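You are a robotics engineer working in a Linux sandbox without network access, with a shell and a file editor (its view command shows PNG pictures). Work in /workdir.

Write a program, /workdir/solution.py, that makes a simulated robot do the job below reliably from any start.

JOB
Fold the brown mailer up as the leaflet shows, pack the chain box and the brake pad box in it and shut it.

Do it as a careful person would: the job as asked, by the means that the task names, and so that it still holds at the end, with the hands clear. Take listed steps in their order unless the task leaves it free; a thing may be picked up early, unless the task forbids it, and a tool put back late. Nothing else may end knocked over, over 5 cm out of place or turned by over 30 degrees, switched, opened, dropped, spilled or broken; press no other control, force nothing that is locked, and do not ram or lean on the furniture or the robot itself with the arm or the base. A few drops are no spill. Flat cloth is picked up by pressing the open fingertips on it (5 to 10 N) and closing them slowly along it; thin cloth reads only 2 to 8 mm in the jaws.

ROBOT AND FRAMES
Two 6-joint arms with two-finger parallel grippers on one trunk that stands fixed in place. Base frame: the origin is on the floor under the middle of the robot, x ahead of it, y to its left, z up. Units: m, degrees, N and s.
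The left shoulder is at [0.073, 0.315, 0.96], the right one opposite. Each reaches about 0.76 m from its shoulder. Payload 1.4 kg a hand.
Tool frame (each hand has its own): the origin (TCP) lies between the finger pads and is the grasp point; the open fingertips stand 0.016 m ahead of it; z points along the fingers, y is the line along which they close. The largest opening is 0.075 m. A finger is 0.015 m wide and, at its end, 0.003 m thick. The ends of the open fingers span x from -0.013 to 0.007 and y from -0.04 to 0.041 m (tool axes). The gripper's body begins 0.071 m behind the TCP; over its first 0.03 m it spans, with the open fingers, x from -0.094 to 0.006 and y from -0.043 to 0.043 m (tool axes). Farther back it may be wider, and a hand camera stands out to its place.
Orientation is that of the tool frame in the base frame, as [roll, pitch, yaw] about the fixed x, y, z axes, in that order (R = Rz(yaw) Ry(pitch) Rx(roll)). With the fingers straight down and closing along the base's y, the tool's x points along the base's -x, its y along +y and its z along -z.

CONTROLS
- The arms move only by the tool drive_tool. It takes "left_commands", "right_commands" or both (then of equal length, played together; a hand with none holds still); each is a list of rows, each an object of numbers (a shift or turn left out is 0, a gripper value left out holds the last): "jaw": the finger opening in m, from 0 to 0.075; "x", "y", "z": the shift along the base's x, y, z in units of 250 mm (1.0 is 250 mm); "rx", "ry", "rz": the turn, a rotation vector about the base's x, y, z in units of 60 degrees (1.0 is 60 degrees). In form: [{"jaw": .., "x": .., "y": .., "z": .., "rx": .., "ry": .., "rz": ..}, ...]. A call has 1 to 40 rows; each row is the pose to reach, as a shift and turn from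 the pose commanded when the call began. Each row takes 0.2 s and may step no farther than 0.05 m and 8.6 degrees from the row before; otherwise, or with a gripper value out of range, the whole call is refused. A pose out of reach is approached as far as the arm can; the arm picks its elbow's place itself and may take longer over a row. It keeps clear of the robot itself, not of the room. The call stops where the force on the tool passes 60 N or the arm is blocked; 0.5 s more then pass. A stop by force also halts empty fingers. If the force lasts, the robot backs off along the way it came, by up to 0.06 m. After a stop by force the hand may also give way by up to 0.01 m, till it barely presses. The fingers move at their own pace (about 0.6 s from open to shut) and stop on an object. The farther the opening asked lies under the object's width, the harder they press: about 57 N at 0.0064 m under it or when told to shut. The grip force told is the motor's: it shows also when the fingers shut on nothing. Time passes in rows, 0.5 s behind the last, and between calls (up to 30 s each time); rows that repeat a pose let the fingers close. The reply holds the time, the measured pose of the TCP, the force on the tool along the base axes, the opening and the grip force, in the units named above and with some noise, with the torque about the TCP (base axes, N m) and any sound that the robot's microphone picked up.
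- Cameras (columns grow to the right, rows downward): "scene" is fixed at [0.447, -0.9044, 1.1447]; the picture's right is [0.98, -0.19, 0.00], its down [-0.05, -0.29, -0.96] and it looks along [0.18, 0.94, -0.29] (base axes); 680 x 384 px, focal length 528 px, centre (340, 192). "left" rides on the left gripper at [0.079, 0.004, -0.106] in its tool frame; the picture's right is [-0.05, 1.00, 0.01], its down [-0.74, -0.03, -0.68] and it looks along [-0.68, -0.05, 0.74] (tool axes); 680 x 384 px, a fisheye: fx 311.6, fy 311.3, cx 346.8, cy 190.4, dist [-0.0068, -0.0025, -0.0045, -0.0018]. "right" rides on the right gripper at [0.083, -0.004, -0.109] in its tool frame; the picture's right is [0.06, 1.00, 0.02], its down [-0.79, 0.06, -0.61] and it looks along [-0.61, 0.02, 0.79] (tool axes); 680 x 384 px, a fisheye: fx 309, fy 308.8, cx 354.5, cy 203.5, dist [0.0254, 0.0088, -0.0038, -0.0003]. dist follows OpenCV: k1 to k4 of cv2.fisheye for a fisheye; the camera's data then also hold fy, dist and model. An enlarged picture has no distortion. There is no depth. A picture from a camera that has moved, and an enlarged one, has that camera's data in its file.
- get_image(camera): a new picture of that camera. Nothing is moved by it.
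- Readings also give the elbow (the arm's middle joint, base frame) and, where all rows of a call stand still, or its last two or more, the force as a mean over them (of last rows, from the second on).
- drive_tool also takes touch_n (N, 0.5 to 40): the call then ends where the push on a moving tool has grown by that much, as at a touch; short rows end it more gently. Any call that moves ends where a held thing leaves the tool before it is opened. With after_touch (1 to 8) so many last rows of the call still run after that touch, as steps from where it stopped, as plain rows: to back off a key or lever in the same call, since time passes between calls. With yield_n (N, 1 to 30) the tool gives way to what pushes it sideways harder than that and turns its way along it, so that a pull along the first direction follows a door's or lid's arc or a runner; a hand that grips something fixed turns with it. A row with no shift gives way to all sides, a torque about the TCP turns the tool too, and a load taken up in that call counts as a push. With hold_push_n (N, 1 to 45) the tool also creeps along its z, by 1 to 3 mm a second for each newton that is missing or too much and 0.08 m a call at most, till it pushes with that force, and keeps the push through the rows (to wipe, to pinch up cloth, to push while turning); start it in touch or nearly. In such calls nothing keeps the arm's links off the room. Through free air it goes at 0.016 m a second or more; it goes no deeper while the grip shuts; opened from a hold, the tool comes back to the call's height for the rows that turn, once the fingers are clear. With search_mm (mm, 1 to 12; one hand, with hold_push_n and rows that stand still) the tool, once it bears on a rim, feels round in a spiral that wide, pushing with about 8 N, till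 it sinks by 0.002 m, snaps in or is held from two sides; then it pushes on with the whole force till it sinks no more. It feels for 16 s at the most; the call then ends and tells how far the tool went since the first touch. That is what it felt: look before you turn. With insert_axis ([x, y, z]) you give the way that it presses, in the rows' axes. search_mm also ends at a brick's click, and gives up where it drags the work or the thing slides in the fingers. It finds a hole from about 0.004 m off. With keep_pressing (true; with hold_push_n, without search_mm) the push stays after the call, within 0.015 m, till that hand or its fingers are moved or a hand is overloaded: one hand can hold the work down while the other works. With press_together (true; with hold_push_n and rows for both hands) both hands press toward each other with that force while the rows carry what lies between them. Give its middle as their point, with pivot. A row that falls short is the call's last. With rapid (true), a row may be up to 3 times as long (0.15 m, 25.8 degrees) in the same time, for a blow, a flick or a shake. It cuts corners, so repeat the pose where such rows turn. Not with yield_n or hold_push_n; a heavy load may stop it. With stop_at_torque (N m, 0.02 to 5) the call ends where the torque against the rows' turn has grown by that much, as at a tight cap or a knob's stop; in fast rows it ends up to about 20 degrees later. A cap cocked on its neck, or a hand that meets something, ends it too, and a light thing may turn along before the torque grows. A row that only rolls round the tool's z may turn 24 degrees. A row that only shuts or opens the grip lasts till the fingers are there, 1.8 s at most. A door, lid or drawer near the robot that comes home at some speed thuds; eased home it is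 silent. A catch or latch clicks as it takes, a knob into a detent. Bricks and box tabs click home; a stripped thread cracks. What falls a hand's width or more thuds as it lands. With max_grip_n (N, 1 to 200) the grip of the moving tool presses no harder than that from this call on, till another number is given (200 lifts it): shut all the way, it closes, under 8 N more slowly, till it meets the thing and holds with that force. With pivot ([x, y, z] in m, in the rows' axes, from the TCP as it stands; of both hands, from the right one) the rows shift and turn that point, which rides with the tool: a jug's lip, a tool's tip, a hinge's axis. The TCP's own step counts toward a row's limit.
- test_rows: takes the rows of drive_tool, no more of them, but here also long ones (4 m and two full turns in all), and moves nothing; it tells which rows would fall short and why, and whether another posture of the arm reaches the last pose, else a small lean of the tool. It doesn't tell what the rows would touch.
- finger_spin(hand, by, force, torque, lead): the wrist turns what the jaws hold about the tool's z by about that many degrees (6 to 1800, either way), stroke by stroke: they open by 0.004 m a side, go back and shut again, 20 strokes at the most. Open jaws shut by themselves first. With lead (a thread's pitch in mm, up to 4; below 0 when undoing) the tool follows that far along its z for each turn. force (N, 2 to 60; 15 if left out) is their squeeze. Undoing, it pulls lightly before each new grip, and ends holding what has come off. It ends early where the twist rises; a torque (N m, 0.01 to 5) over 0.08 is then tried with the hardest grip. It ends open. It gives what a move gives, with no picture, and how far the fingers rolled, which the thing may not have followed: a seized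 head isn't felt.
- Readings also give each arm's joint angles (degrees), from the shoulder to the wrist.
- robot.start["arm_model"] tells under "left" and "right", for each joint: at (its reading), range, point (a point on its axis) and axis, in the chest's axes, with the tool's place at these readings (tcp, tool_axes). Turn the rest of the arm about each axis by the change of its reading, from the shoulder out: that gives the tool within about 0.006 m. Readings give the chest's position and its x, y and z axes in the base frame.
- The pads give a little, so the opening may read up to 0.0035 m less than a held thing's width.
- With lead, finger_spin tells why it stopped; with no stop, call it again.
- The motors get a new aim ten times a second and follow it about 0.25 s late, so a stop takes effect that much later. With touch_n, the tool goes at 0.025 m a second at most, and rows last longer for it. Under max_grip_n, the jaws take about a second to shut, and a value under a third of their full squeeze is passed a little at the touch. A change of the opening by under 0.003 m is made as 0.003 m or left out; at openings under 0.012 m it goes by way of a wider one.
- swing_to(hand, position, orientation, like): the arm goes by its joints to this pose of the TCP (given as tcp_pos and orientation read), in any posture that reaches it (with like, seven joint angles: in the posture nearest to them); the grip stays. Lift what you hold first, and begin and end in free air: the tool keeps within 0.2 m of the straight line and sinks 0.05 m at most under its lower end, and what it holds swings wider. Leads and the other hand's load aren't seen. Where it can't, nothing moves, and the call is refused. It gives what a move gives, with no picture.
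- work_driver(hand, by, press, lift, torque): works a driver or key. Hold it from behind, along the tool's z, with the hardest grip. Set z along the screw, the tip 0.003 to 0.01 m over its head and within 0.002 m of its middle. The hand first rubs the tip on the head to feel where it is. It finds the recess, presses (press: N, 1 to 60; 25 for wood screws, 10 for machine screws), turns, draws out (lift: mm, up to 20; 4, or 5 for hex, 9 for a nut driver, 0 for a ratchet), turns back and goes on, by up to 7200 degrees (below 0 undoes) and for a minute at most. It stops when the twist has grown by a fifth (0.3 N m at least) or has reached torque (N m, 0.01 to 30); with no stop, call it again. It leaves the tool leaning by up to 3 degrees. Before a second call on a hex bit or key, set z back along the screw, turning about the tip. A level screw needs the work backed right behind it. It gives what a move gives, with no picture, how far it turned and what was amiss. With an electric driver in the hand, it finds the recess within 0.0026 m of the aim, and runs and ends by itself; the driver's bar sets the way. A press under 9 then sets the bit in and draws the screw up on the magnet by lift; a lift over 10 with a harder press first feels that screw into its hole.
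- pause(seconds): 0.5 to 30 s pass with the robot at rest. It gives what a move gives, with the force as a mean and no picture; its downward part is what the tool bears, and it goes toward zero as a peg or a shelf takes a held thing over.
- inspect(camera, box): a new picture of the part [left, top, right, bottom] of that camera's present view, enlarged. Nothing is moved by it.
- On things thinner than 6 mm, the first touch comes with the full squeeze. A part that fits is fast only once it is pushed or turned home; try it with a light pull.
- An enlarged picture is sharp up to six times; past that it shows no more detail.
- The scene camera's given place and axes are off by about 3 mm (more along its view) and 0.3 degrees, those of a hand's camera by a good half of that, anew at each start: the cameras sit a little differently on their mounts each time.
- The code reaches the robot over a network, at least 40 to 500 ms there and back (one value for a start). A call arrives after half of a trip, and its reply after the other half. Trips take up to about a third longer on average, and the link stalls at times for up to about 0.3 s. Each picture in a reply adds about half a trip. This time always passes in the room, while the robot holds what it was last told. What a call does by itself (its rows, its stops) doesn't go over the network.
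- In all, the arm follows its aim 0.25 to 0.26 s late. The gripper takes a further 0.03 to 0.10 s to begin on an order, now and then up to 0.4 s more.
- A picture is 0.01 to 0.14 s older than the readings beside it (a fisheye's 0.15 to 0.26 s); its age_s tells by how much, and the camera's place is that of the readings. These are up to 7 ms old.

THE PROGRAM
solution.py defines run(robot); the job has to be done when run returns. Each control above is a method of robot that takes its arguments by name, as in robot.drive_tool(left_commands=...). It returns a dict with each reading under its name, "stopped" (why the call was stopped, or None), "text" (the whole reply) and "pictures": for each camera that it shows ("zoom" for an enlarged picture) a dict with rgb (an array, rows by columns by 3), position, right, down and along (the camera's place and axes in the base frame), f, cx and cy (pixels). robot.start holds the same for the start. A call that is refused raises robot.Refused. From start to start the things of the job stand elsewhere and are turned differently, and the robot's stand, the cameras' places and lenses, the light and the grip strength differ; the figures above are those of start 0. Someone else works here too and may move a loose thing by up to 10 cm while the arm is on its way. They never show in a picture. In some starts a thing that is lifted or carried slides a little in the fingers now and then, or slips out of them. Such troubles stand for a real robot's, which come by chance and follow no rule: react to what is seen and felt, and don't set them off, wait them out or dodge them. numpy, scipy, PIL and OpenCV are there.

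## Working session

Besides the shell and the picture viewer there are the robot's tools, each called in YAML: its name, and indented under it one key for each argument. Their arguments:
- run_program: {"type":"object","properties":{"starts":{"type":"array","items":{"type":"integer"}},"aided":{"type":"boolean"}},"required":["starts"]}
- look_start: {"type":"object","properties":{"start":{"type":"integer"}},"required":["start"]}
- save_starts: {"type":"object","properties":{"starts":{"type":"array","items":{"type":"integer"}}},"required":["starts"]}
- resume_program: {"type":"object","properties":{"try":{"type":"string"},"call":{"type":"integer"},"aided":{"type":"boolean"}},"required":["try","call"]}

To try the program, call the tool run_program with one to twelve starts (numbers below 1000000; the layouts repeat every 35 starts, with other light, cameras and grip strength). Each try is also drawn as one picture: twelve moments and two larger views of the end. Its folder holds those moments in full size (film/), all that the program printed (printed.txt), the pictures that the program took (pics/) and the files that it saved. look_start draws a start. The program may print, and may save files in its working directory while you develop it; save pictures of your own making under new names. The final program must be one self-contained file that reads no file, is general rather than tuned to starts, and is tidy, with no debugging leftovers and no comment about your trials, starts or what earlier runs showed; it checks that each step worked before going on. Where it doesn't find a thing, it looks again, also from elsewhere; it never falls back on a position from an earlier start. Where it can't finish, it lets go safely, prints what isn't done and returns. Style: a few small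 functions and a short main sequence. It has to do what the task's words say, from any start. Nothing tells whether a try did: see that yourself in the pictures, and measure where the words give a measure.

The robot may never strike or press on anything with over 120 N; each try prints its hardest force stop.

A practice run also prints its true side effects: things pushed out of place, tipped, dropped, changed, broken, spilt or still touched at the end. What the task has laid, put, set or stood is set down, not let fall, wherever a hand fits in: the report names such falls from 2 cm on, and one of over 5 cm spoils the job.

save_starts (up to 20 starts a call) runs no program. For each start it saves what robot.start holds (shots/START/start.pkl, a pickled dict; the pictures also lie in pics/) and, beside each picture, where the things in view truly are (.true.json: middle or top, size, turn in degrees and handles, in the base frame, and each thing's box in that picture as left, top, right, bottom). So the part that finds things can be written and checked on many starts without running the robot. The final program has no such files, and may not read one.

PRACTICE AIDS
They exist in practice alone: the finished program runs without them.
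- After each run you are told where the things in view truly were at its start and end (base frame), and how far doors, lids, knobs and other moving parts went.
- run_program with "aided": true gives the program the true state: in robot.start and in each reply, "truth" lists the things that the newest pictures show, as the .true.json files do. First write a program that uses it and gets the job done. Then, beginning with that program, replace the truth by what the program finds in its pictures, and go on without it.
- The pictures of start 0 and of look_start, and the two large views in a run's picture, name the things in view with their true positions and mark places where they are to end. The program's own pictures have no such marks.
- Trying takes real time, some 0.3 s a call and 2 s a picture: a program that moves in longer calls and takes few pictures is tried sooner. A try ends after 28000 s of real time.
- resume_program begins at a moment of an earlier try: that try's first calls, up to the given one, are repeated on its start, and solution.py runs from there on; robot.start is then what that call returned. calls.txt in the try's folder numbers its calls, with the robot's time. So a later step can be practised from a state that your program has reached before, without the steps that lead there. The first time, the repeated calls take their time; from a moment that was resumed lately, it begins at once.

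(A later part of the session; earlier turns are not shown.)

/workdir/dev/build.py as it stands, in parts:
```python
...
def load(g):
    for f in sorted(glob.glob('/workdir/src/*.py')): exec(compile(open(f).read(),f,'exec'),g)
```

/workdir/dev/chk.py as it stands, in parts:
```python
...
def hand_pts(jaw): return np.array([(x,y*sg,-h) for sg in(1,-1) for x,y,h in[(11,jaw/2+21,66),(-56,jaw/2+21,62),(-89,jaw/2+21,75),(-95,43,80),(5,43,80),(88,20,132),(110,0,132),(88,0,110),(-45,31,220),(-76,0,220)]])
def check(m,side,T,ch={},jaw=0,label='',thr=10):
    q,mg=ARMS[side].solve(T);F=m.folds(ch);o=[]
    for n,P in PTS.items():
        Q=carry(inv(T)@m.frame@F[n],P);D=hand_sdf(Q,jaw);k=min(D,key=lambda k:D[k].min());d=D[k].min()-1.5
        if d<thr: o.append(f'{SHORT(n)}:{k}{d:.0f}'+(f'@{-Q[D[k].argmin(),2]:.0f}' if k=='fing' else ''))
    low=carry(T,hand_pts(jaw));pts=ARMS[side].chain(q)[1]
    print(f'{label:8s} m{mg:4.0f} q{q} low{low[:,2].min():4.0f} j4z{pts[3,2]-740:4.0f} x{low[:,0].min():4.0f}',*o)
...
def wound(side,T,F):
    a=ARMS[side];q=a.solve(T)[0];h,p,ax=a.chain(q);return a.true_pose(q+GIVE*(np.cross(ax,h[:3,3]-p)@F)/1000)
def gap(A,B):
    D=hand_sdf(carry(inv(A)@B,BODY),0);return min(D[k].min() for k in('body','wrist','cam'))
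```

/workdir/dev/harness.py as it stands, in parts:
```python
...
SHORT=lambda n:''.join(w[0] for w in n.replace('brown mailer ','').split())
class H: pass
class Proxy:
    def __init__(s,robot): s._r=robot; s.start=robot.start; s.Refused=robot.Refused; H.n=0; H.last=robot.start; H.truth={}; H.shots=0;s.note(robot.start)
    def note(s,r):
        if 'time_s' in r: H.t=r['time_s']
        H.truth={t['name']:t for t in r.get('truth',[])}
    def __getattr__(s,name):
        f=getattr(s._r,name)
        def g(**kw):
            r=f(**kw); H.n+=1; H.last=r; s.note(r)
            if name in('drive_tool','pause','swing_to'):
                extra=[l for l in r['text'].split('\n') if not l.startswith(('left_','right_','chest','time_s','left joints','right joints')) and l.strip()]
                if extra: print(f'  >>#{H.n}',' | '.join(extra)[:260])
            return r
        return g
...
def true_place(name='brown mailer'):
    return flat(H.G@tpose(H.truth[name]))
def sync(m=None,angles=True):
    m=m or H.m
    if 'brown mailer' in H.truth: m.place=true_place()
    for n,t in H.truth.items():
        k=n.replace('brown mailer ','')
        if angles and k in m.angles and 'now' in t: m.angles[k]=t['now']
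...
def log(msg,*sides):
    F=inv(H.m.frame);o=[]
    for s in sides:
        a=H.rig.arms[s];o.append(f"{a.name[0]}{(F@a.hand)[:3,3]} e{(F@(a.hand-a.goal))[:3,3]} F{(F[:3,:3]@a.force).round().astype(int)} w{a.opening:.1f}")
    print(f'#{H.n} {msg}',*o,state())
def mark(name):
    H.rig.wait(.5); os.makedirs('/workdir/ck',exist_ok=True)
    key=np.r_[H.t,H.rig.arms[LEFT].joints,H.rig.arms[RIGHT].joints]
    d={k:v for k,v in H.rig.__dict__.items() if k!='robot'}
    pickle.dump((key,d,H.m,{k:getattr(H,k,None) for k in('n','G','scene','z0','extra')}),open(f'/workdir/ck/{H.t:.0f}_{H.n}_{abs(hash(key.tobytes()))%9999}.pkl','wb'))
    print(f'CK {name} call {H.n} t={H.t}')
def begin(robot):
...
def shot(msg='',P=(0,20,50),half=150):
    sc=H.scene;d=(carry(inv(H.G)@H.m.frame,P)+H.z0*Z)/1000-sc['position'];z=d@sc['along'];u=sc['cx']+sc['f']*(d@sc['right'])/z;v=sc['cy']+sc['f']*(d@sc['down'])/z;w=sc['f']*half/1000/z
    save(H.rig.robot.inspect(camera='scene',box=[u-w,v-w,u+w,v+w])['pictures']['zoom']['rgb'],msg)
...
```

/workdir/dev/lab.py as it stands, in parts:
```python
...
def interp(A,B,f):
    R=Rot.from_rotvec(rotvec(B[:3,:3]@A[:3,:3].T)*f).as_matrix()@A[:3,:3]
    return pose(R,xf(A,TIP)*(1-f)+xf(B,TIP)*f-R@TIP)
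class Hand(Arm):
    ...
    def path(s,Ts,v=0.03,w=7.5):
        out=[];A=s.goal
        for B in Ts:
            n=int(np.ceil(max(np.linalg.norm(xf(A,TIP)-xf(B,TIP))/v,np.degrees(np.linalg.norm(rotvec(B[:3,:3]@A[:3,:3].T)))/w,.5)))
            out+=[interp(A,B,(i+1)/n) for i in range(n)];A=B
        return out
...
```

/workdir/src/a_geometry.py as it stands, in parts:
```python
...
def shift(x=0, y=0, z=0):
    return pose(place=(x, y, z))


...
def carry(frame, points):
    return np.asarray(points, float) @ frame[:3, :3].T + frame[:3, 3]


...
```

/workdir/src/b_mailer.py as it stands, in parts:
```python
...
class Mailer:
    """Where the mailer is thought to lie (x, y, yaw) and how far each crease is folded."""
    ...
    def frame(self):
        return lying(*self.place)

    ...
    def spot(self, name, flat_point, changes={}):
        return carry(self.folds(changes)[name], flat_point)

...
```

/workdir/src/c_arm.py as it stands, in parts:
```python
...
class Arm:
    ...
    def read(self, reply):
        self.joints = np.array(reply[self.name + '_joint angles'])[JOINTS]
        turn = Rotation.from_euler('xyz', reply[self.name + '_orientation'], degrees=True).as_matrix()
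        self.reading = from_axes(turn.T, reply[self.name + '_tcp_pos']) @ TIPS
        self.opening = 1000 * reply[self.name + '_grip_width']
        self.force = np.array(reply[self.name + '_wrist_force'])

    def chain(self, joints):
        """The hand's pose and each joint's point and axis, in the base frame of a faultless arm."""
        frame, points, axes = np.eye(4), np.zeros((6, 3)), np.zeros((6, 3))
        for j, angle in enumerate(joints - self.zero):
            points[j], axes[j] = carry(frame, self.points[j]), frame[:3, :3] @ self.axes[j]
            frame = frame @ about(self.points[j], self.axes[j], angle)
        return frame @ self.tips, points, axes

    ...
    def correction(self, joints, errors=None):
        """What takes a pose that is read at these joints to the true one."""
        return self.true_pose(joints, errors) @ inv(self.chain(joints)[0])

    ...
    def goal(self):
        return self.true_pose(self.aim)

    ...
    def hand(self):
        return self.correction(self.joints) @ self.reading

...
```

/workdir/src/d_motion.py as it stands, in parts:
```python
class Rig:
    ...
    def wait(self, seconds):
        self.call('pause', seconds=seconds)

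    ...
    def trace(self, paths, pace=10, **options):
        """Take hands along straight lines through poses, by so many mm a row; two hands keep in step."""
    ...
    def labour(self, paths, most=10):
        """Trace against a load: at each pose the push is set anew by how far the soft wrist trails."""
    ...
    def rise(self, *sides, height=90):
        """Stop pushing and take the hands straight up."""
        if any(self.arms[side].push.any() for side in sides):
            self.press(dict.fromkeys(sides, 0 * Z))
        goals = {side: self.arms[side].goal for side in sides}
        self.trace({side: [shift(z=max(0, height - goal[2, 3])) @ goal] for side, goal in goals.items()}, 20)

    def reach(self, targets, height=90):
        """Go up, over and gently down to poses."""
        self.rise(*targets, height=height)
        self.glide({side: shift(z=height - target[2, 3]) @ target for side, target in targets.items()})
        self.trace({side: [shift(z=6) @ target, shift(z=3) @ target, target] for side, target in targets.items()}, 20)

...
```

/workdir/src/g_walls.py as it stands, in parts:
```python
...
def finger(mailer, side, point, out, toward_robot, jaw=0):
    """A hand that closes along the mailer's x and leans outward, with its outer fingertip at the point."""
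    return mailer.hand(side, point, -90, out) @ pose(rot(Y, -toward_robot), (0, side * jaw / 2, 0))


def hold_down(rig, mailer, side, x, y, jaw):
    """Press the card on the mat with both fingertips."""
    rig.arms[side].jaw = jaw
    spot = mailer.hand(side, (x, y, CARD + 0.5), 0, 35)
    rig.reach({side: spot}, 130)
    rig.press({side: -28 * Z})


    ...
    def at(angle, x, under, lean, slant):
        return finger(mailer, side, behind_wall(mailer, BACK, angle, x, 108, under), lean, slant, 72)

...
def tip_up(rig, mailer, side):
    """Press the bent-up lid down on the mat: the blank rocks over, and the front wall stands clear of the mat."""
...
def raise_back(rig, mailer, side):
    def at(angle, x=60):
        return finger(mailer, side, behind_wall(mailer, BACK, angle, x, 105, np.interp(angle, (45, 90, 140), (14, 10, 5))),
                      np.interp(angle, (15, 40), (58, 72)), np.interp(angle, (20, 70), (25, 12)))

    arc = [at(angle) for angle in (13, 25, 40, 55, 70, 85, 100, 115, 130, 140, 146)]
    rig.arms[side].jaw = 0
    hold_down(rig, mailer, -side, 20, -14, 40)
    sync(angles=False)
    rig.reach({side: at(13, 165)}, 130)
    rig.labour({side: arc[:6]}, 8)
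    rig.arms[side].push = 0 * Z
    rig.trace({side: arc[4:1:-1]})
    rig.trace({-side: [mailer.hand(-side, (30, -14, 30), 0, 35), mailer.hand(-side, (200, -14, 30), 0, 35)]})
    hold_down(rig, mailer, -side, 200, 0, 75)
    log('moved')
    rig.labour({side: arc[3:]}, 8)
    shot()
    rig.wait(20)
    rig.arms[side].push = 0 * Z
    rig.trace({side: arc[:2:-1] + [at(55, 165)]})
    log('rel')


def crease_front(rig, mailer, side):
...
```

View /tmp/s.png

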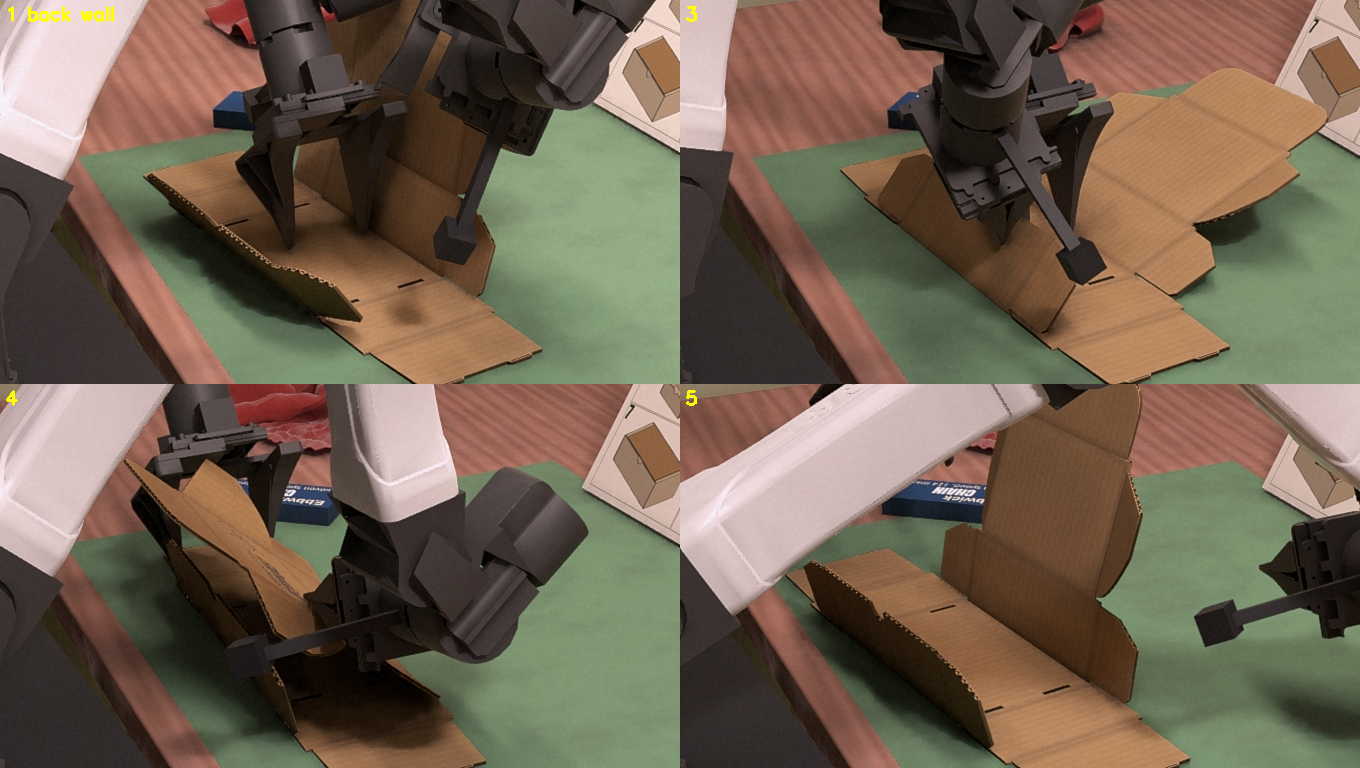

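```bash
cd /workdir && python - <<'E'
s=open('src/g_walls.py').read()
s=s.replace("np.interp(angle, (15, 40), (58, 72))","np.interp(angle, (18, 40), (66, 72))").replace("(13, 25, 40, 55, 70, 85, 100, 115, 130, 140, 146)","(18, 28, 40, 55, 70, 85, 100, 115, 130, 140, 144)").replace("at(13, 165)","at(18, 165)")
s=s.replace("hold_down(rig, mailer, -side, 20, -14, 40)","hold_down(rig, mailer, -side, 30, -2, 30)")
s=s.replace("    rig.trace({-side: [mailer.hand(-side, (30, -14, 30), 0, 35), mailer.hand(-side, (200, -14, 30), 0, 35)]})\n","")
open('src/g_walls.py','w').write(s)
E
```

```text
(no output)
```

resume_program:
  try: "036_start1"
  call: 91
  aided: true

```text
start 1: the program ran to its end; ended at 309 s after 67 calls; force stops 0; side effects: none; picture: runs/039_start1/film.png
truly, at the start (base frame, m): brown mailer middle [0.404, -0.023, 0.743], turned -88.0 degrees; chain box middle [0.486, 0.253, 0.751], turned 136.0 degrees; brown mailer inside top [0.408, -0.022, 0.744], turned -88.0 degrees; brake pad box middle [0.362, -0.309, 0.75], turned 136.0 degrees; brown mailer left front ear middle [0.315, 0.088, 0.743], turned to -0.0 degrees (shut 90.0, open 0.0); brown mailer right front ear middle [0.324, -0.14, 0.743], turned to -0.0 degrees (shut 90.0, open 0.0); brown mailer right wall top middle [0.41, -0.182, 0.743], turned to 0.0 degrees (shut 90.0, open 0.0); brown mailer right inner wall middle [0.411, -0.217, 0.743], turned to 0.0 degrees (shut 90.0, open 0.0); brown mailer left outer wall middle [0.399, 0.102, 0.743], turned to -0.0 degrees (shut 90.0, open 0.0); brown mailer right outer wall middle [0.409, -0.147, 0.743], turned to -0.0 degrees (shut 90.0, open 0.0); brown mailer left wall top middle [0.398, 0.137, 0.743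], turned to 0.0 degrees (shut 90.0, open 0.0); brown mailer front wall middle [0.319, -0.026, 0.743], turned to 0.0 degrees (shut 90.0, open 0.0); brown mailer left inner wall middle [0.396, 0.171, 0.743], turned to 0.0 degrees (shut 90.0, open 0.0); brown mailer left back ear middle [0.483, 0.094, 0.743], turned to 0.0 degrees (shut 90.0, open 0.0); brown mailer right back ear middle [0.492, -0.133, 0.743], turned to 0.0 degrees (shut 90.0, open 0.0); brown mailer back wall middle [0.489, -0.019, 0.743], turned to -0.0 degrees (shut 90.0, open 0.0)
truly, at the end (base frame, m): brown mailer middle [0.377, -0.01, 0.743], turned -92.0 degrees; chain box middle [0.486, 0.253, 0.751], turned 136.0 degrees; brown mailer inside top [0.381, -0.01, 0.744], turned -92.0 degrees; brake pad box middle [0.362, -0.309, 0.75], turned 136.0 degrees; brown mailer left inner wall middle [0.385, 0.184, 0.743], turned to 0.2 degrees (shut 90.0, open 0.0); brown mailer left wall top middle [0.384, 0.15, 0.743], turned to -0.3 degrees (shut 90.0, open 0.0); brown mailer left lid wing middle [0.469, 0.091, 0.853], turned to 0.0 degrees (shut 90.0, open 0.0); brown mailer right lid wing middle [0.451, -0.116, 0.856], turned to 24.7 degrees (shut 90.0, open 0.0); brown mailer left back ear middle [0.445, 0.101, 0.772], turned to -0.0 degrees (shut 90.0, open 0.0); brown mailer left outer wall middle [0.382, 0.115, 0.743], turned to 0.0 degrees (shut 90.0, open 0.0); brown mailer left front ear middle [0.325, 0.106, 0.773], turned to -1.1 degrees (shut 90.0, open 0.0); brown mailer right back ear middle [0.436, -0.126, 0.772], turned to -0.0 degrees (shut 90.0, open 0.0); brown mailer right inner wall middle [0.369, -0.204, 0.743], turned to -0.0 degrees (shut 90.0, open 0.0); brown mailer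 right wall top middle [0.371, -0.17, 0.743], turned to -0.0 degrees (shut 90.0, open 0.0); brown mailer lid middle [0.465, -0.014, 0.853], turned to 1.3 degrees (shut 90.0, open 0.0); brown mailer right outer wall middle [0.372, -0.135, 0.743], turned to 0.0 degrees (shut 90.0, open 0.0)
truly, parts that move: brown mailer left front ear turns from 90 (shut) to 0 (open) degrees: -0 at the start, -15 to -0 on the way, -1.1 at the end; brown mailer right front ear turns from 90 (shut) to 0 (open) degrees: -0 at the start, -15 to -0 on the way, -1.1 at the end; brown mailer right wall top turns from 90 (shut) to 0 (open) degrees: 0 at the start, 0 to 0 on the way, -0 at the end; brown mailer right inner wall turns from 90 (shut) to 0 (open) degrees: 0 at the start, 0 to 0 on the way, -0 at the end; brown mailer left outer wall turns from 90 (shut) to 0 (open) degrees: -0 at the start, -0 to 1.4 on the way, 0 at the end; brown mailer right outer wall turns from 90 (shut) to 0 (open) degrees: -0 at the start, -0 to 0.8 on the way, 0 at the end; brown mailer left wall top turns from 90 (shut) to 0 (open) degrees: 0 at the start, -0.4 to 0 on the way, -0.3 at the end; brown mailer front wall turns from 90 (shut) to 0 (open) degrees: 0 at the start, 0 to 142.1 on the way, 84.3 at the end
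resume mismatch 0.0
#95 tipped M[0.3 5.  0. ] tilt23 bw=22 rlw=20
#97 left M[0.3 5.  0. ] tilt23 bw=22 rlw=20
#101 under r[  45.4 -104.4    2.3] e[ 0.4 -0.  -1.4] F[ 1 -2  5] w0.0 M[0.3 5.  0. ] tilt23 bw=22
#106 down r[  45.5 -104.5    2.3] e[ 0.5 -0.1 -1.5] F[ 0 -1  2] w0.0 M[1.2 2.9 0. ] bw=21 fw=17 low=1 rlw=20 row=1
#122 rel M[0.2 3.  0. ] bw=21 fw=85 lfe=-1 rfe=-1 rlw=20
#132 p0.8 r[ 63.2 158.5  17.3] e[ 3.3 -0.1 -1.9] F[ 3 -2  0] w0.0 M[-0.  0.  0.] bw=21 fw=84 lfe=-1 rlw=52
#133 p1.5 r[ 59.7 153.8  32.8] e[-0.3 -0.1 -4.3] F[ 2 -3  1] w0.0 M[-0.  0.  0.] bw=31 fw=84 lfe=-1 rlw=49
#134 p1.8 r[ 60.2 145.1  56.7] e[ 0.2  0.8 -0.4] F[ 1  3 -3] w0.0 M[0.1 1.  0. ] bw=42 fw=84 lfe=-1 l=1 rlw=44
#135 p3.0 r[ 61.7 128.5  75.5] e[ 1.7  2.4 -3.6] F[ 1  5 -3] w0.0 M[0.1 1.  0. ] bw=53 fw=84 lfe=-1 l=3 rlw=39
#136 p4.6 r[ 62.7 106.3  91.4] e[ 2.7  3.9 -4.3] F[ 2  0 -5] w0.0 M[-0.9  1.1  0. ] bw=66 fw=84 lfe=-1 l=3 rlw=30
#137 p5.3 r[ 59.1  80.3 107.4] e[-0.9  5.3  2.4] F[ 3  8 -4] w0.0 M[-1.   0.1  0. ] bw=82 fw=84 lfe=-1 rlw=25 tf=-5
#143 moved M[-16.5 -29.2  -5. ] bw=37 lfe=-1 l=1 rlw=26 tf=-1
#144 p0.4 r[ 61.  126.9  77.3] e[ 1.   0.8 -1.8] F[ 0  1 -2] w0.0 M[-16.5 -29.2  -5. ] tilt1 bw=44 lfe=-1 low=1 l=1 rlw=27 tf=-1
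#145 p0.6 r[ 59.6 103.   95.1] e[-0.4  0.6 -0.5] F[ 2  5 -2] w0.0 M[-16.5 -29.2  -5. ] tilt2 bw=51 lfe=-1 low=1 l=2 rlw=29 tf=-1
#146 p0.4 r[ 59.2  75.  107. ] e[-0.8  0.   1.9] F[ 1  4 -1] w0.0 M[-16.5 -29.2  -5. ] bw=65 lfe=-1 l=3 rlw=25 tf=-1
#147 p0.9 r[ 60.2  48.5 108.5] e[0.2 2.4 1.8] F[1 3 0] w0.0 M[-16.6 -30.2  -5. ] bw=77 lfe=-1 l=4 rlw=25 tf=-1
#148 p1.3 r[ 59.9  19.2 102.3] e[-0.1  1.4  1.9] F[1 3 1] w0.0 M[-16.6 -30.2  -5. ] bw=91 lfe=-1 l=4 rlw=25 tf=-1
#149 p1.5 r[58.9 -9.7 89.4] e[-1.1 -1.9  2.6] F[1 1 2] w0.0 M[-16.6 -30.2  -5. ] bw=110 lfe=-1 l=4 rfe=-1 rlw=25
#150 p1.7 r[ 59.4 -24.7  75.3] e[-0.6 -2.4  1.4] F[0 2 3] w0.0 M[-16.6 -30.2  -5. ] bw=122 lfe=-1 l=4 rfe=-1 rlw=25
#151 p1.9 r[ 59.7 -29.6  68.7] e[-0.3 -2.5  0.2] F[1 1 4] w0.0 M[-16.6 -30.2  -5. ] bw=128 lfe=-1 l=4 rfe=-1 rlw=25
#154 rel M[-16.6 -30.2  -5. ] lfe=-1 l=1 rlw=25
#156 end M[-14.6 -30.3  -5. ] lfe=-1 l=1 rlw=25
CK walls call 158 t=309.1
```

```bash
cd /workdir && sed -i 's/rig.trace({side: arc\[4:1:-1\]})/rig.trace({side: arc[4:0:-1] + [at(24, 165)]})/; s/    rig.labour({side: arc\[3:\]}, 8)/    rig.labour({side: arc[1:]}, 8)/' src/g_walls.py && cat > src/h_sides.py <<'E'
def fold_ear(rig, mailer, side, wall, ear):
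    way = PANELS[wall][2][1]

    def at(angle):
        point = mailer.spot(ear[RIGHT], (126, way * 90, -5), {ear[RIGHT]: angle, wall: np.interp(angle, (0, 30), (80, 90))})
        return finger(mailer, side, point, np.interp(angle, (30, 90), (40, 15)), 20)

    rig.arms[side].jaw = 0
    arc = [at(angle) for angle in (-20, 10, 35, 60, 85, 110, 135)]
    rig.reach({side: shift(*mailer.frame[:3, 0] * 45 * side) @ arc[0]})
    rig.labour({side: arc}, 5)
    shot()
    rig.wait(3)
    rig.arms[side].push = 0 * Z
    rig.trace({side: [at(110), at(85), at(60), shift(*mailer.frame[:3, 0] * 45 * side) @ at(60)]})
    log('ear')


E
cat > solution.py <<'E'
import sys;sys.path.insert(0,'/workdir/dev')
from harness import *
def run(robot):
    rig,m=begin(robot);L,R=rig.arms[LEFT],rig.arms[RIGHT];rig.talk=0
    tip_up(rig,m,RIGHT)
    crease_front(rig,m,RIGHT)
    rig.rise(RIGHT,height=130)
    sync(angles=False);raise_back(rig,m,RIGHT)
    hold_down(rig,m,LEFT,70,0,24)
    mark('walls');rig.talk=1
    sync(angles=False);fold_ear(rig,m,RIGHT,BACK,BACK_EAR)
    sync(angles=False);fold_ear(rig,m,RIGHT,FRONT,FRONT_EAR)
    mark('ears')
E
cd dev; cat > t.py <<'E'
from chk import *
m=Mailer((400,0,-90));m.angles.update({BACK:82,FRONT:82,WING[1]:25})
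Hd=wound(LEFT,m.hand(LEFT,(70,0,3),0,35),-28*Z)
for wall,ear in((BACK,BACK_EAR),(FRONT,FRONT_EAR)):
  way = PANELS[wall][2][1]
  for angle in (-20,10,35,60,85,110,135):
    ch={ear[RIGHT]: angle, wall: np.interp(angle, (0, 30), (80, 90))}
    T=finger(m,1,m.spot(ear[RIGHT], (126, way * 90, -5),ch), np.interp(angle, (30, 90), (40, 15)), 20)
    ch[ear[1]]=max(angle,0)
    check(m,RIGHT,T,ch,0,f'{angle} {gap(Hd,T):.0f}',12)
E
python t.py
```

```text
-20 208  m  54 q[  8.  40. 109.  -1.  56.  25.] low  62 j4z 240 x 330 rbe:fing-0@22 rw:body5
10 212   m  54 q[  8.  37. 115.  -3.  56.  25.] low  66 j4z 244 x 310 rbe:fing-4@17
35 204   m  55 q[ 10.  33. 120.  -4.  59.  25.] low  69 j4z 248 x 290 rbe:fing-2@14 rw:body8
60 179   m  55 q[ 16.  30. 120.   2.  71.  26.] low  79 j4z 268 x 278 rbe:fing-0@1 rw:body-12
85 150   m  59 q[ 23.  29. 116.   9.  83.  28.] low  87 j4z 283 x 270 l:body4 rbe:fing2@-0 rw:body-19
110 132  m  62 q[ 26.  31. 113.  11.  86.  30.] low  88 j4z 286 x 269 l:body-13 tf:body-4 rbe:fing2@-1 rw:body-19
135 118  m  66 q[ 28.  33. 109.  13.  87.  31.] low  88 j4z 286 x 275 l:body-19 tf:body-8 rbe:fing-2@16 rw:body-19
-20 206  m  24 q[ 14.  20. 151. -24.  59.  30.] low  62 j4z 238 x 173 rfe:fing4@12
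10 208   m  29 q[ 11.  21. 146. -19.  58.  28.] low  66 j4z 242 x 193 rfe:fing-3@8
35 200   m  35 q[ 12.  23. 140. -15.  60.  28.] low  69 j4z 247 x 213 rfe:fing1@-1
60 176   m  42 q[ 19.  22. 133.  -5.  72.  28.] low  79 j4z 268 x 225 rfe:fing1@-1
85 147   m  50 q[ 26.  24. 125.   5.  84.  30.] low  87 j4z 283 x 233 rfe:fing3@-1 rw:body6
110 129  m  53 q[ 29.  25. 122.   8.  87.  32.] low  88 j4z 286 x 234 rfe:fing-1@26 rw:body4
135 115  m  54 q[ 32.  26. 121.   8.  88.  35.] low  88 j4z 286 x 228 fw:fing8@40 rfe:fing-5@25 rw:body10
```

```bash
cd /workdir && cat > src/h_sides.py <<'E'
def ear_pose(mailer, side, wall, ear, angle):
    way = PANELS[wall][2][1]
    point = mailer.spot(ear[RIGHT], (127, way * 88, np.interp(angle, (0, 70), (-12, -3))), {ear[RIGHT]: angle, wall: np.interp(angle, (0, 30), (80, 90))})
    lean, slant = (50, 32) if wall == BACK else (35, np.interp(angle, (30, 110), (25, 5)))
    return finger(mailer, side, point, lean, slant)


def fold_ear(rig, mailer, side, wall, ear):
    at = lambda angle: ear_pose(mailer, side, wall, ear, angle)
    rig.arms[side].jaw = 0
    arc = [at(angle) for angle in (-15, 10, 35, 60, 85, 110, 135)]
    rig.reach({side: shift(*mailer.frame[:3, 0] * 45 * side) @ arc[0]})
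    rig.labour({side: arc}, 5)
    shot()
    rig.wait(3)
    rig.arms[side].push = 0 * Z
    rig.trace({side: [at(110), at(85), at(60), shift(*mailer.frame[:3, 0] * 45 * side) @ at(60)]})
    log('ear')


E
cd dev; cat > t.py <<'E'
from chk import *
m=Mailer((400,0,-90));m.angles.update({BACK:82,FRONT:82,WING[1]:25})
Hd=wound(LEFT,m.hand(LEFT,(70,0,3),0,35),-28*Z)
for wall,ear in((BACK,BACK_EAR),(FRONT,FRONT_EAR)):
  for angle in (-15,10,35,60,85,110,135):
    ch={ear[RIGHT]: max(angle,0), wall: np.interp(angle, (0, 30), (80, 90))}
    T=ear_pose(m,1,wall,ear,angle)
    check(m,RIGHT,T,ch,0,f'{angle} {gap(Hd,T):.0f}',12)
  m.angles[ear[1]]=72
E
python t.py
```

```text
-15 208  m  51 q[  6.  41. 124. -34.  54.  38.] low  40 j4z 195 x 319 rbe:fing-3@29
10 214   m  46 q[  6.  39. 129. -36.  53.  37.] low  44 j4z 199 x 300 rbe:fing-4@20
35 214   m  40 q[  7.  36. 135. -40.  54.  38.] low  44 j4z 199 x 277 rbe:fing-1@17
60 202   m  36 q[  9.  35. 139. -44.  56.  40.] low  44 j4z 198 x 262 rbe:fing-1@0
85 186   m  35 q[ 12.  35. 140. -46.  58.  43.] low  44 j4z 197 x 254 rbe:fing-0@2
110 170  m  35 q[ 15.  36. 140. -47.  61.  45.] low  44 j4z 196 x 254 rbe:fing1@-2 rw:body1
135 156  m  38 q[ 17.  37. 137. -46.  62.  46.] low  44 j4z 195 x 261 rbe:fing1@-1 rw:body-11
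-15 200  m  20 q[ 18.  16. 155. -29.  68.  33.] low  64 j4z 240 x 162 rfe:fing11@10
10 202   m  24 q[ 15.  17. 151. -25.  67.  31.] low  68 j4z 245 x 181 rfe:fing3@9
35 197   m  31 q[ 14.  21. 144. -20.  66.  30.] low  69 j4z 247 x 206 rfe:fing3@-4
60 187   m  42 q[ 15.  25. 133.  -7.  63.  27.] low  72 j4z 253 x 231 rfe:fing1@-2 rw:body11
85 175   m  52 q[ 16.  30. 123.   3.  60.  26.] low  74 j4z 257 x 249 rfe:fing1@-1 rw:body-10
110 162  m  56 q[ 18.  35. 114.  13.  58.  24.] low  76 j4z 258 x 261 rfe:fing-0@0 rbe:fing8@24 rw:body-19
135 147  m  57 q[ 20.  34. 115.  11.  59.  27.] low  76 j4z 257 x 254 l:body7 rfe:fing-2@1 rw:body-16
```

resume_program:
  try: "036_start1"
  call: 91
  aided: true

```text
start 1: the program crashed; ended at 350 s after 87 calls; force stops 0; side effects: wm box is still touched; picture: runs/040_start1/film.png
truly, at the start (base frame, m): brown mailer middle [0.404, -0.023, 0.743], turned -88.0 degrees; chain box middle [0.486, 0.253, 0.751], turned 136.0 degrees; brown mailer inside top [0.408, -0.022, 0.744], turned -88.0 degrees; brake pad box middle [0.362, -0.309, 0.75], turned 136.0 degrees; brown mailer left front ear middle [0.315, 0.088, 0.743], turned to -0.0 degrees (shut 90.0, open 0.0); brown mailer right front ear middle [0.324, -0.14, 0.743], turned to -0.0 degrees (shut 90.0, open 0.0); brown mailer right wall top middle [0.41, -0.182, 0.743], turned to 0.0 degrees (shut 90.0, open 0.0); brown mailer right inner wall middle [0.411, -0.217, 0.743], turned to 0.0 degrees (shut 90.0, open 0.0); brown mailer left outer wall middle [0.399, 0.102, 0.743], turned to -0.0 degrees (shut 90.0, open 0.0); brown mailer right outer wall middle [0.409, -0.147, 0.743], turned to -0.0 degrees (shut 90.0, open 0.0); brown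 mailer left wall top middle [0.398, 0.137, 0.743], turned to 0.0 degrees (shut 90.0, open 0.0); brown mailer front wall middle [0.319, -0.026, 0.743], turned to 0.0 degrees (shut 90.0, open 0.0); brown mailer left inner wall middle [0.396, 0.171, 0.743], turned to 0.0 degrees (shut 90.0, open 0.0); brown mailer left back ear middle [0.483, 0.094, 0.743], turned to 0.0 degrees (shut 90.0, open 0.0); brown mailer right back ear middle [0.492, -0.133, 0.743], turned to 0.0 degrees (shut 90.0, open 0.0); brown mailer back wall middle [0.489, -0.019, 0.743], turned to -0.0 degrees (shut 90.0, open 0.0)
truly, at the end (base frame, m): brown mailer middle [0.376, -0.032, 0.743], turned -89.0 degrees; chain box middle [0.486, 0.253, 0.751], turned 136.0 degrees; brown mailer inside top [0.38, -0.031, 0.744], turned -89.0 degrees; brake pad box middle [0.362, -0.309, 0.75], turned 136.0 degrees; brown mailer left back ear middle [0.44, 0.084, 0.77], turned to -1.4 degrees (shut 90.0, open 0.0); brown mailer left outer wall middle [0.373, 0.093, 0.743], turned to 0.0 degrees (shut 90.0, open 0.0); brown mailer left wall top middle [0.373, 0.128, 0.743], turned to -0.0 degrees (shut 90.0, open 0.0); brown mailer right front ear middle [0.321, -0.147, 0.773], turned to -1.1 degrees (shut 90.0, open 0.0); brown mailer left front ear middle [0.316, 0.081, 0.773], turned to -1.1 degrees (shut 90.0, open 0.0); brown mailer back wall middle [0.442, -0.03, 0.772], turned to 67.8 degrees (shut 90.0, open 0.0); brown mailer left inner wall middle [0.372, 0.162, 0.743], turned to 0.0 degrees (shut 90.0, open 0.0); brown mailer left lid wing middle [0.471, 0.076, 0.85], turned to -0.1 degrees (shut 90.0, open 0.0); brown mailer right wall top middle [0.38, -0.191, 0.743], turned to 0.1 degrees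 (shut 90.0, open 0.0); brown mailer right inner wall middle [0.381, -0.226, 0.744], turned to 0.2 degrees (shut 90.0, open 0.0); brown mailer front wall middle [0.319, -0.033, 0.774], turned to 83.4 degrees (shut 90.0, open 0.0); brown mailer right outer wall middle [0.38, -0.157, 0.743], turned to 0.3 degrees (shut 90.0, open 0.0)
truly, parts that move: brown mailer left front ear turns from 90 (shut) to 0 (open) degrees: -0 at the start, -13.2 to -0 on the way, -1.1 at the end; brown mailer right front ear turns from 90 (shut) to 0 (open) degrees: -0 at the start, -13.2 to -0 on the way, -1.1 at the end; brown mailer right wall top turns from 90 (shut) to 0 (open) degrees: 0 at the start, 0 to 0.2 on the way, 0.1 at the end; brown mailer right inner wall turns from 90 (shut) to 0 (open) degrees: 0 at the start, 0 to 0.2 on the way, 0.2 at the end; brown mailer left outer wall turns from 90 (shut) to 0 (open) degrees: -0 at the start, -0 to 2.6 on the way, 0 at the end; brown mailer right outer wall turns from 90 (shut) to 0 (open) degrees: -0 at the start, -0 to 0.8 on the way, 0.3 at the end; brown mailer left wall top turns from 90 (shut) to 0 (open) degrees: 0 at the start, -0.2 to 2.5 on the way, -0 at the end; brown mailer front wall turns from 90 (shut) to 0 (open) degrees: 0 at the start, 0 to 141.3 on the way, 83.4 at the end
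[0.2 4.  0. ] bw=21 fw=84 lfe=-1 rfe=-1 rlw=20
#143 moved M[  3.3 -13.2   0. ] lfe=-1 rlw=24
#156 rel M[  4.5 -29.3  -4. ] lbe=-1 lfe=-1 l=1 rlw=24
CK walls call 162 t=325.1
#166 p1.9 r[129.9  87.3  29. ] e[ 7.7  5.2 -2.1] F[5 1 2] w0.0 M[ 0.  0. -0.] bw=72 lbe=-1 lfe=-1 rbe=-7 rlw=24
#167 p2.5 r[129.4  65.   35. ] e[0.8 1.5 0.4] F[ 3  4 -3] w0.0 M[ 0.  0. -0.] bw=77 lbe=-1 lfe=-1 rbe=15 rlw=24
#168 p1.9 r[122.5  36.4  37. ] e[-2.9 -3.7  1.5] F[ 1  2 -1] w0.0 M[ 0.  0. -0.] bw=79 lbe=-2 lfe=-1 rbe=44 rfe=-1 rlw=24
#169 p1.7 r[111.6  22.5  36.1] e[-1.9 -2.3  0.6] F[ 1  1 -2] w0.0 M[-0. -1. -0.] bw=79 lbe=-2 lfe=-1 rbe=65 rfe=-1 rlw=24
#170 p1.4 r[95.8 13.1 34.9] e[-1.9 -4.4 -0.6] F[ 1  1 -1] w0.0 M[-0. -1. -0.] bw=69 lbe=-1 lfe=-1 rbe=82 rfe=-1 rlw=24
#171 p1.6 r[80.5 14.9 37.9] e[-1.1 -2.7  2.4] F[ 0 -1  1] w0.0 M[-0. -1. -0.] bw=68 lbe=-1 lfe=-1 rbe=100 rfe=-1 rlw=24
#172 p2.0 r[67.7 25.3 36.8] e[0.7 0.7 1.3] F[1 0 3] w0.0 M[-0. -1. -0.] bw=68 fw=83 lbe=-1 lfe=-1 rbe=119 rfe=-1 rlw=24
#175 ear M[-0. -1. -0.] bw=68 lbe=-1 lfe=-1 rbe=67 rfe=-1
  >>#178 right hand out of reach, approached as far as the arm can: row 2 (row 2: the arm would meet the robot's body; short by 0.012 m and 0.0 degrees)
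Traceback (most recent call last):
  File "solution.py", line 12, in run
    sync(angles=False);fold_ear(rig,m,RIGHT,FRONT,FRONT_EAR)
                       ~~~~~~~~^^^^^^^^^^^^^^^^^^^^^^^^^^^^^
  File "/workdir/src/h_sides.py", line 12, in fold_ear
    rig.reach({side: shift(*mailer.frame[:3, 0] * 45 * side) @ arc[0]})
    ~~~~~~~~~^^^^^^^^^^^^^^^^^^^^^^^^^^^^^^^^^^^^^^^^^^^^^^^^^^^^^^^^^^
  File "/workdir/src/d_motion.py", line 93, in reach
    self.trace({side: [shift(z=6) @ target, shift(z=3) @ target, target] for side, target in targets.items()}, 20)
    ~~~~~~~~~~^^^^^^^^^^^^^^^^^^^^^^^^^^^^^^^^^^^^^^^^^^^^^^^^^^^^^^^^^^^^^^^^^^^^^^^^^^^^^^^^^^^^^^^^^^^^^^^^^^^^
  File "/workdir/src/d_motion.py", line 57, in trace
    self.play({side: track[1:] for side, track in tracks.items()}, **options)
    ~~~~~~~~~^^^^^^^^^^^^^^^^^^^^^^^^^^^^^^^^^^^^^^^^^^^^^^^^^^^^^^^^^^^^^^^^
  File "/workdir/src/d_motion.py", line 37, in play
    raise Trouble('a move fell short (%s)' % (reply['stopped'] or 'out of reach'))
harness.Trouble: a move fell short (out of reach)
```

```bash
cd /workdir && python - <<'E'
s=open('dev/harness.py').read()
s=s.replace("r=f(**kw); H.n+=1; H.last=r; s.note(r)\n","r=f(**kw); H.n+=1; H.last=r; s.note(r); autotrace(name,r)\n")
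s=s.replace("class Proxy:",'''def autotrace(name,r):
    if not getattr(H,'m',None) or not hasattr(H,'G'): return
    fr=sys._getframe(2);st=[]
    while fr:
        n=fr.f_code.co_name
        if n not in('call','play','g','<lambda>','<module>','_run_code','_run_module_as_main','run'): st.append(n)
        fr=fr.f_back
    old=H.__dict__.setdefault('old',{});ch=[]
    new={SHORT(n):t['now'] for n,t in H.truth.items() if 'now' in t}
    if 'brown mailer' in H.truth:
        p=true_place();new['tilt']=H.truth['brown mailer'].get('tilt',0)
        if abs(p-old.get('M',0)).max()>1.6: old['M']=p;ch.append(f'M{p.round().astype(int)}')
    for k,v in new.items():
        if abs(v-old.get(k,0))>1.5: old[k]=v;ch.append(f'{k}={v:.0f}')
    F=inv(H.m.frame);hs=[]
    if 'left_joint angles' in r:
        for a in H.rig.arms.values():
            a.read(r);P=(F@a.hand)[:3,3]
            if norm(np.r_[P,a.opening]-old.get(a.name,0))>1:
                old[a.name]=np.r_[P,a.opening];hs.append(f"{a.name[0].upper()}{P.round().astype(int)} e{(F@(a.hand-a.goal))[:3,3].round().astype(int)} p{(F[:3,:3]@a.load).round().astype(int)} w{a.opening:.0f}")
    with open('trace.txt','a') as f: f.write(re.sub(r' +',' ',f"#{H.n} {'/'.join(st[::-1][-3:])} {' '.join(hs)} | {' '.join(ch)}\\n").replace('[ ','[').replace(' p[0 0 0]',''))
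class Proxy:''')
open('dev/harness.py','w').write(s)
E
cat > solution.py <<'E'
import sys;sys.path.insert(0,'/workdir/dev')
from harness import *
def run(robot):
    rig,m=begin(robot);L,R=rig.arms[LEFT],rig.arms[RIGHT];rig.talk=0
    tip_up(rig,m,RIGHT)
    crease_front(rig,m,RIGHT)
    rig.rise(RIGHT,height=130);mark('front')
    sync(angles=False);raise_back(rig,m,RIGHT)
    hold_down(rig,m,LEFT,70,0,24)
    mark('walls')
E
python - <<'E'
s=open('/workdir/src/g_walls.py').read()
s=s.replace('''    rig.labour({side: arc[1:]}, 8)
    shot()''','''    sync(angles=False)
    arc = [at(angle, np.interp(angle, (85, 130), (60, 30))) for angle in (28, 40, 55, 70, 85, 100, 115, 130, 140)]
    rig.labour({side: arc}, 8)
    rig.arms[side].push = -5 * Z
    rig.trace({side: [shift(z=-10) @ arc[-1]]})
    shot()''').replace("np.interp(angle, (18, 40), (66, 72))","np.interp(angle, (18, 40, 85, 130), (66, 72, 72, 55))").replace("arc[:2:-1] + [at(55, 165)]","arc[:1:-1] + [at(55, 165)]")
open('/workdir/src/g_walls.py','w').write(s)
E
```

```text
(no output)
```

resume_program:
  try: "036_start1"
  call: 91
  aided: true

```text
start 1: the program crashed; ended at 151 s after 1 calls; force stops 0; side effects: none; picture: runs/041_start1/film.png
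truly, at the start (base frame, m): brown mailer middle [0.404, -0.023, 0.743], turned -88.0 degrees; chain box middle [0.486, 0.253, 0.751], turned 136.0 degrees; brown mailer inside top [0.408, -0.022, 0.744], turned -88.0 degrees; brake pad box middle [0.362, -0.309, 0.75], turned 136.0 degrees; brown mailer left front ear middle [0.315, 0.088, 0.743], turned to -0.0 degrees (shut 90.0, open 0.0); brown mailer right front ear middle [0.324, -0.14, 0.743], turned to -0.0 degrees (shut 90.0, open 0.0); brown mailer right wall top middle [0.41, -0.182, 0.743], turned to 0.0 degrees (shut 90.0, open 0.0); brown mailer right inner wall middle [0.411, -0.217, 0.743], turned to 0.0 degrees (shut 90.0, open 0.0); brown mailer left outer wall middle [0.399, 0.102, 0.743], turned to -0.0 degrees (shut 90.0, open 0.0); brown mailer right outer wall middle [0.409, -0.147, 0.743], turned to -0.0 degrees (shut 90.0, open 0.0); brown mailer left wall top middle [0.398, 0.137, 0.743], turned to 0.0 degrees (shut 90.0, open 0.0); brown mailer front wall middle [0.319, -0.026, 0.743], turned to 0.0 degrees (shut 90.0, open 0.0); brown mailer left inner wall middle [0.396, 0.171, 0.743], turned to 0.0 degrees (shut 90.0, open 0.0); brown mailer left back ear middle [0.483, 0.094, 0.743], turned to 0.0 degrees (shut 90.0, open 0.0); brown mailer right back ear middle [0.492, -0.133, 0.743], turned to 0.0 degrees (shut 90.0, open 0.0); brown mailer back wall middle [0.489, -0.019, 0.743], turned to -0.0 degrees (shut 90.0, open 0.0)
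truly, at the end (base frame, m): brown mailer middle [0.405, -0.023, 0.743], turned -87.0 degrees; chain box middle [0.486, 0.253, 0.751], turned 136.0 degrees; brown mailer inside top [0.409, -0.023, 0.744], turned -87.0 degrees; brake pad box middle [0.362, -0.309, 0.75], turned 136.0 degrees; brown mailer right lid wing middle [0.567, -0.12, 0.796], turned to 20.5 degrees (shut 90.0, open 0.0); brown mailer right back ear middle [0.492, -0.133, 0.754], turned to 0.0 degrees (shut 90.0, open 0.0); brown mailer left outer wall middle [0.399, 0.101, 0.743], turned to 0.0 degrees (shut 90.0, open 0.0); brown mailer left wall top middle [0.398, 0.136, 0.743], turned to -0.0 degrees (shut 90.0, open 0.0); brown mailer left back ear middle [0.482, 0.094, 0.754], turned to 0.0 degrees (shut 90.0, open 0.0); brown mailer left front ear middle [0.316, 0.086, 0.743], turned to 0.0 degrees (shut 90.0, open 0.0); brown mailer left inner wall middle [0.396, 0.17, 0.743], turned to -0.0 degrees (shut 90.0, open 0.0); brown mailer lid middle [0.565, -0.016, 0.788], turned to 0.6 degrees (shut 90.0, open 0.0); brown mailer left lid wing middle [0.561, 0.089, 0.788], turned to 0.0 degrees (shut 90.0, open 0.0); brown mailer back wall middle [0.488, -0.02, 0.755], turned to 22.7 degrees (shut 90.0, open 0.0); brown mailer tuck flap middle [0.639, -0.013, 0.82], turned to 0.0 degrees (shut 90.0, open 0.0); brown mailer right wall top middle [0.412, -0.183, 0.743], turned to -0.0 degrees (shut 90.0, open 0.0)
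truly, parts that move: brown mailer left front ear turns from 90 (shut) to 0 (open) degrees: -0 at the start, -0 to -0 on the way, 0 at the end; brown mailer right front ear turns from 90 (shut) to 0 (open) degrees: -0 at the start, -0 to -0 on the way, -0 at the end; brown mailer right wall top turns from 90 (shut) to 0 (open) degrees: 0 at the start, 0 to 0 on the way, -0 at the end; brown mailer right inner wall turns from 90 (shut) to 0 (open) degrees: 0 at the start, 0 to 0 on the way, -0 at the end; brown mailer left outer wall turns from 90 (shut) to 0 (open) degrees: -0 at the start, -0 to -0 on the way, 0 at the end; brown mailer right outer wall turns from 90 (shut) to 0 (open) degrees: -0 at the start, -0 to -0 on the way, 0 at the end; brown mailer left wall top turns from 90 (shut) to 0 (open) degrees: 0 at the start, 0 to 0 on the way, -0 at the end; brown mailer front wall turns from 90 (shut) to 0 (open) degrees: 0 at the start, 0 to 0 on the way, 0 at the end
resume mismatch 0.0
Traceback (most recent call last):
  File "solution.py", line 5, in run
    tip_up(rig,m,RIGHT)
    ~~~~~~^^^^^^^^^^^^^
  File "/workdir/src/g_walls.py", line 70, in tip_up
    rig.reach({side: arc[0]}, 130)
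    ~~~~~~~~~^^^^^^^^^^^^^^^^^^^^^
  File "/workdir/src/d_motion.py", line 91, in reach
    self.rise(*targets, height=height)
    ~~~~~~~~~^^^^^^^^^^^^^^^^^^^^^^^^^
  File "/workdir/src/d_motion.py", line 87, in rise
    self.trace({side: [shift(z=max(0, height - goal[2, 3])) @ goal] for side, goal in goals.items()}, 20)
    ~~~~~~~~~~^^^^^^^^^^^^^^^^^^^^^^^^^^^^^^^^^^^^^^^^^^^^^^^^^^^^^^^^^^^^^^^^^^^^^^^^^^^^^^^^^^^^^^^^^^^
  File "/workdir/src/d_motion.py", line 57, in trace
    self.play({side: track[1:] for side, track in tracks.items()}, **options)
    ~~~~~~~~~^^^^^^^^^^^^^^^^^^^^^^^^^^^^^^^^^^^^^^^^^^^^^^^^^^^^^^^^^^^^^^^^
  File "/workdir/src/d_motion.py", line 32, in play
    reply = self.call('drive_tool', **commands, **options)
  File "/workdir/src/d_motion.py", line 10, in call
    reply = getattr(self.robot, control)(**arguments)
  File "/workdir/dev/harness.py", line 35, in g
    r=f(**kw); H.n+=1; H.last=r; s.note(r); autotrace(name,r)
                                            ~~~~~~~~~^^^^^^^^
  File "/workdir/dev/harness.py", line 13, in autotrace
    old=H.__dict__.setdefault('old',{});ch=[]
        ^^^^^^^^^^^^^^^^^^^^^
AttributeError: 'mappingproxy' object has no attribute 'setdefault'
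```

```bash
cd /workdir && sed -n '/^#12[4-9]/,$p' runs/041_start1/trace.txt
```

```text
sed: can't read runs/041_start1/trace.txt: No such file or directory
```

```bash
cd /workdir && sed -i "s/old=H.__dict__.setdefault('old',{});ch=\[\]/old=H.old;ch=[]/; s/^class H: pass/class H: old={}/" dev/harness.py && cat > dev/dry.py <<'E'
"""python dry.py CALL : dry-run solution.py from the newest checkpoint with that call number (kinematics only)"""
import sys,os;os.chdir('/tmp');sys.path.insert(0,'/workdir/dev')
import chk,harness as h
from harness import *
f=max(glob.glob(f'/workdir/ck/*_{sys.argv[1]}_*.pkl'),key=os.path.getmtime);k,d,H.m,hh=pickle.load(open(f,'rb'))
rig=H.rig=Rig.__new__(Rig);rig.__dict__.update(d);H.n=hh['n'];H.truth={};H.extra=hh['extra']
if len(sys.argv)>2: H.m.place=np.array(eval(sys.argv[2]),float)
seen={}
def where():
    fr=sys._getframe(2);st=[]
    while fr:
        if fr.f_code.co_name not in('play','<module>','<lambda>'): st.append(f'{fr.f_code.co_name}:{fr.f_lineno}')
        fr=fr.f_back
    return '/'.join(st[::-1][:3])
_step=Arm.step_to
def step_to(a,aim):
    _step(a,aim);a.joints=aim;a.reading=shift(*.8*a.load)@a.chain(aim)[0];a.opening=max(a.jaw,getattr(H,'held',0))
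    T=a.correction(aim)@a.order;P=carry(T,chk.BODY[::7]);o=rig.arms[-a.side]
    vals={'platform':np.maximum(P[:,0]-172,P[:,2]-118).min()-8,'mat':carry(a.goal,np.vstack([chk.hand_pts(a.jaw),chk.BODY[::7]]))[:,2].min()-6,'arms':chk.gap(T,o.correction(o.aim)@o.order)-50 if norm(T[:3,3]-o.goal[:3,3])<330 else 99,
          'J3':aim[2]-60,'limit':min((aim-a.range[:,0]).min(),(a.range[:,1]-aim).min())-8}
    for n,v in vals.items():
        if v<0: key=(where(),a.name,n);seen[key]=min(v,seen.get(key,0))
Arm.step_to=step_to
def call(s,*a,**k): H.n+=1;return dict(stopped=None,text='')
Rig.call=call
h.begin=lambda r:(rig,H.m)
for n in('shot','mark','peek','sync','log'): setattr(h,n,lambda *a,**k:None)
g={};exec(compile(open('/workdir/solution.py').read(),'solution.py','exec'),g)
try: g['run'](None)
finally:
    for k,v in seen.items(): print(*k,round(v))
    print('calls',H.n)
E
python dev/dry.py 91
```

```text
run:5/tip_up:73/rise:87 right J3 -6
run:6/crease_front:107/reach:91 right J3 -6
run:6/crease_front:107/reach:92 right arms -56
run:6/crease_front:107/reach:93 right platform -10
run:6/crease_front:108/trace:57 right platform -9
run:6/crease_front:112/labour:62 right platform -9
calls 156
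```

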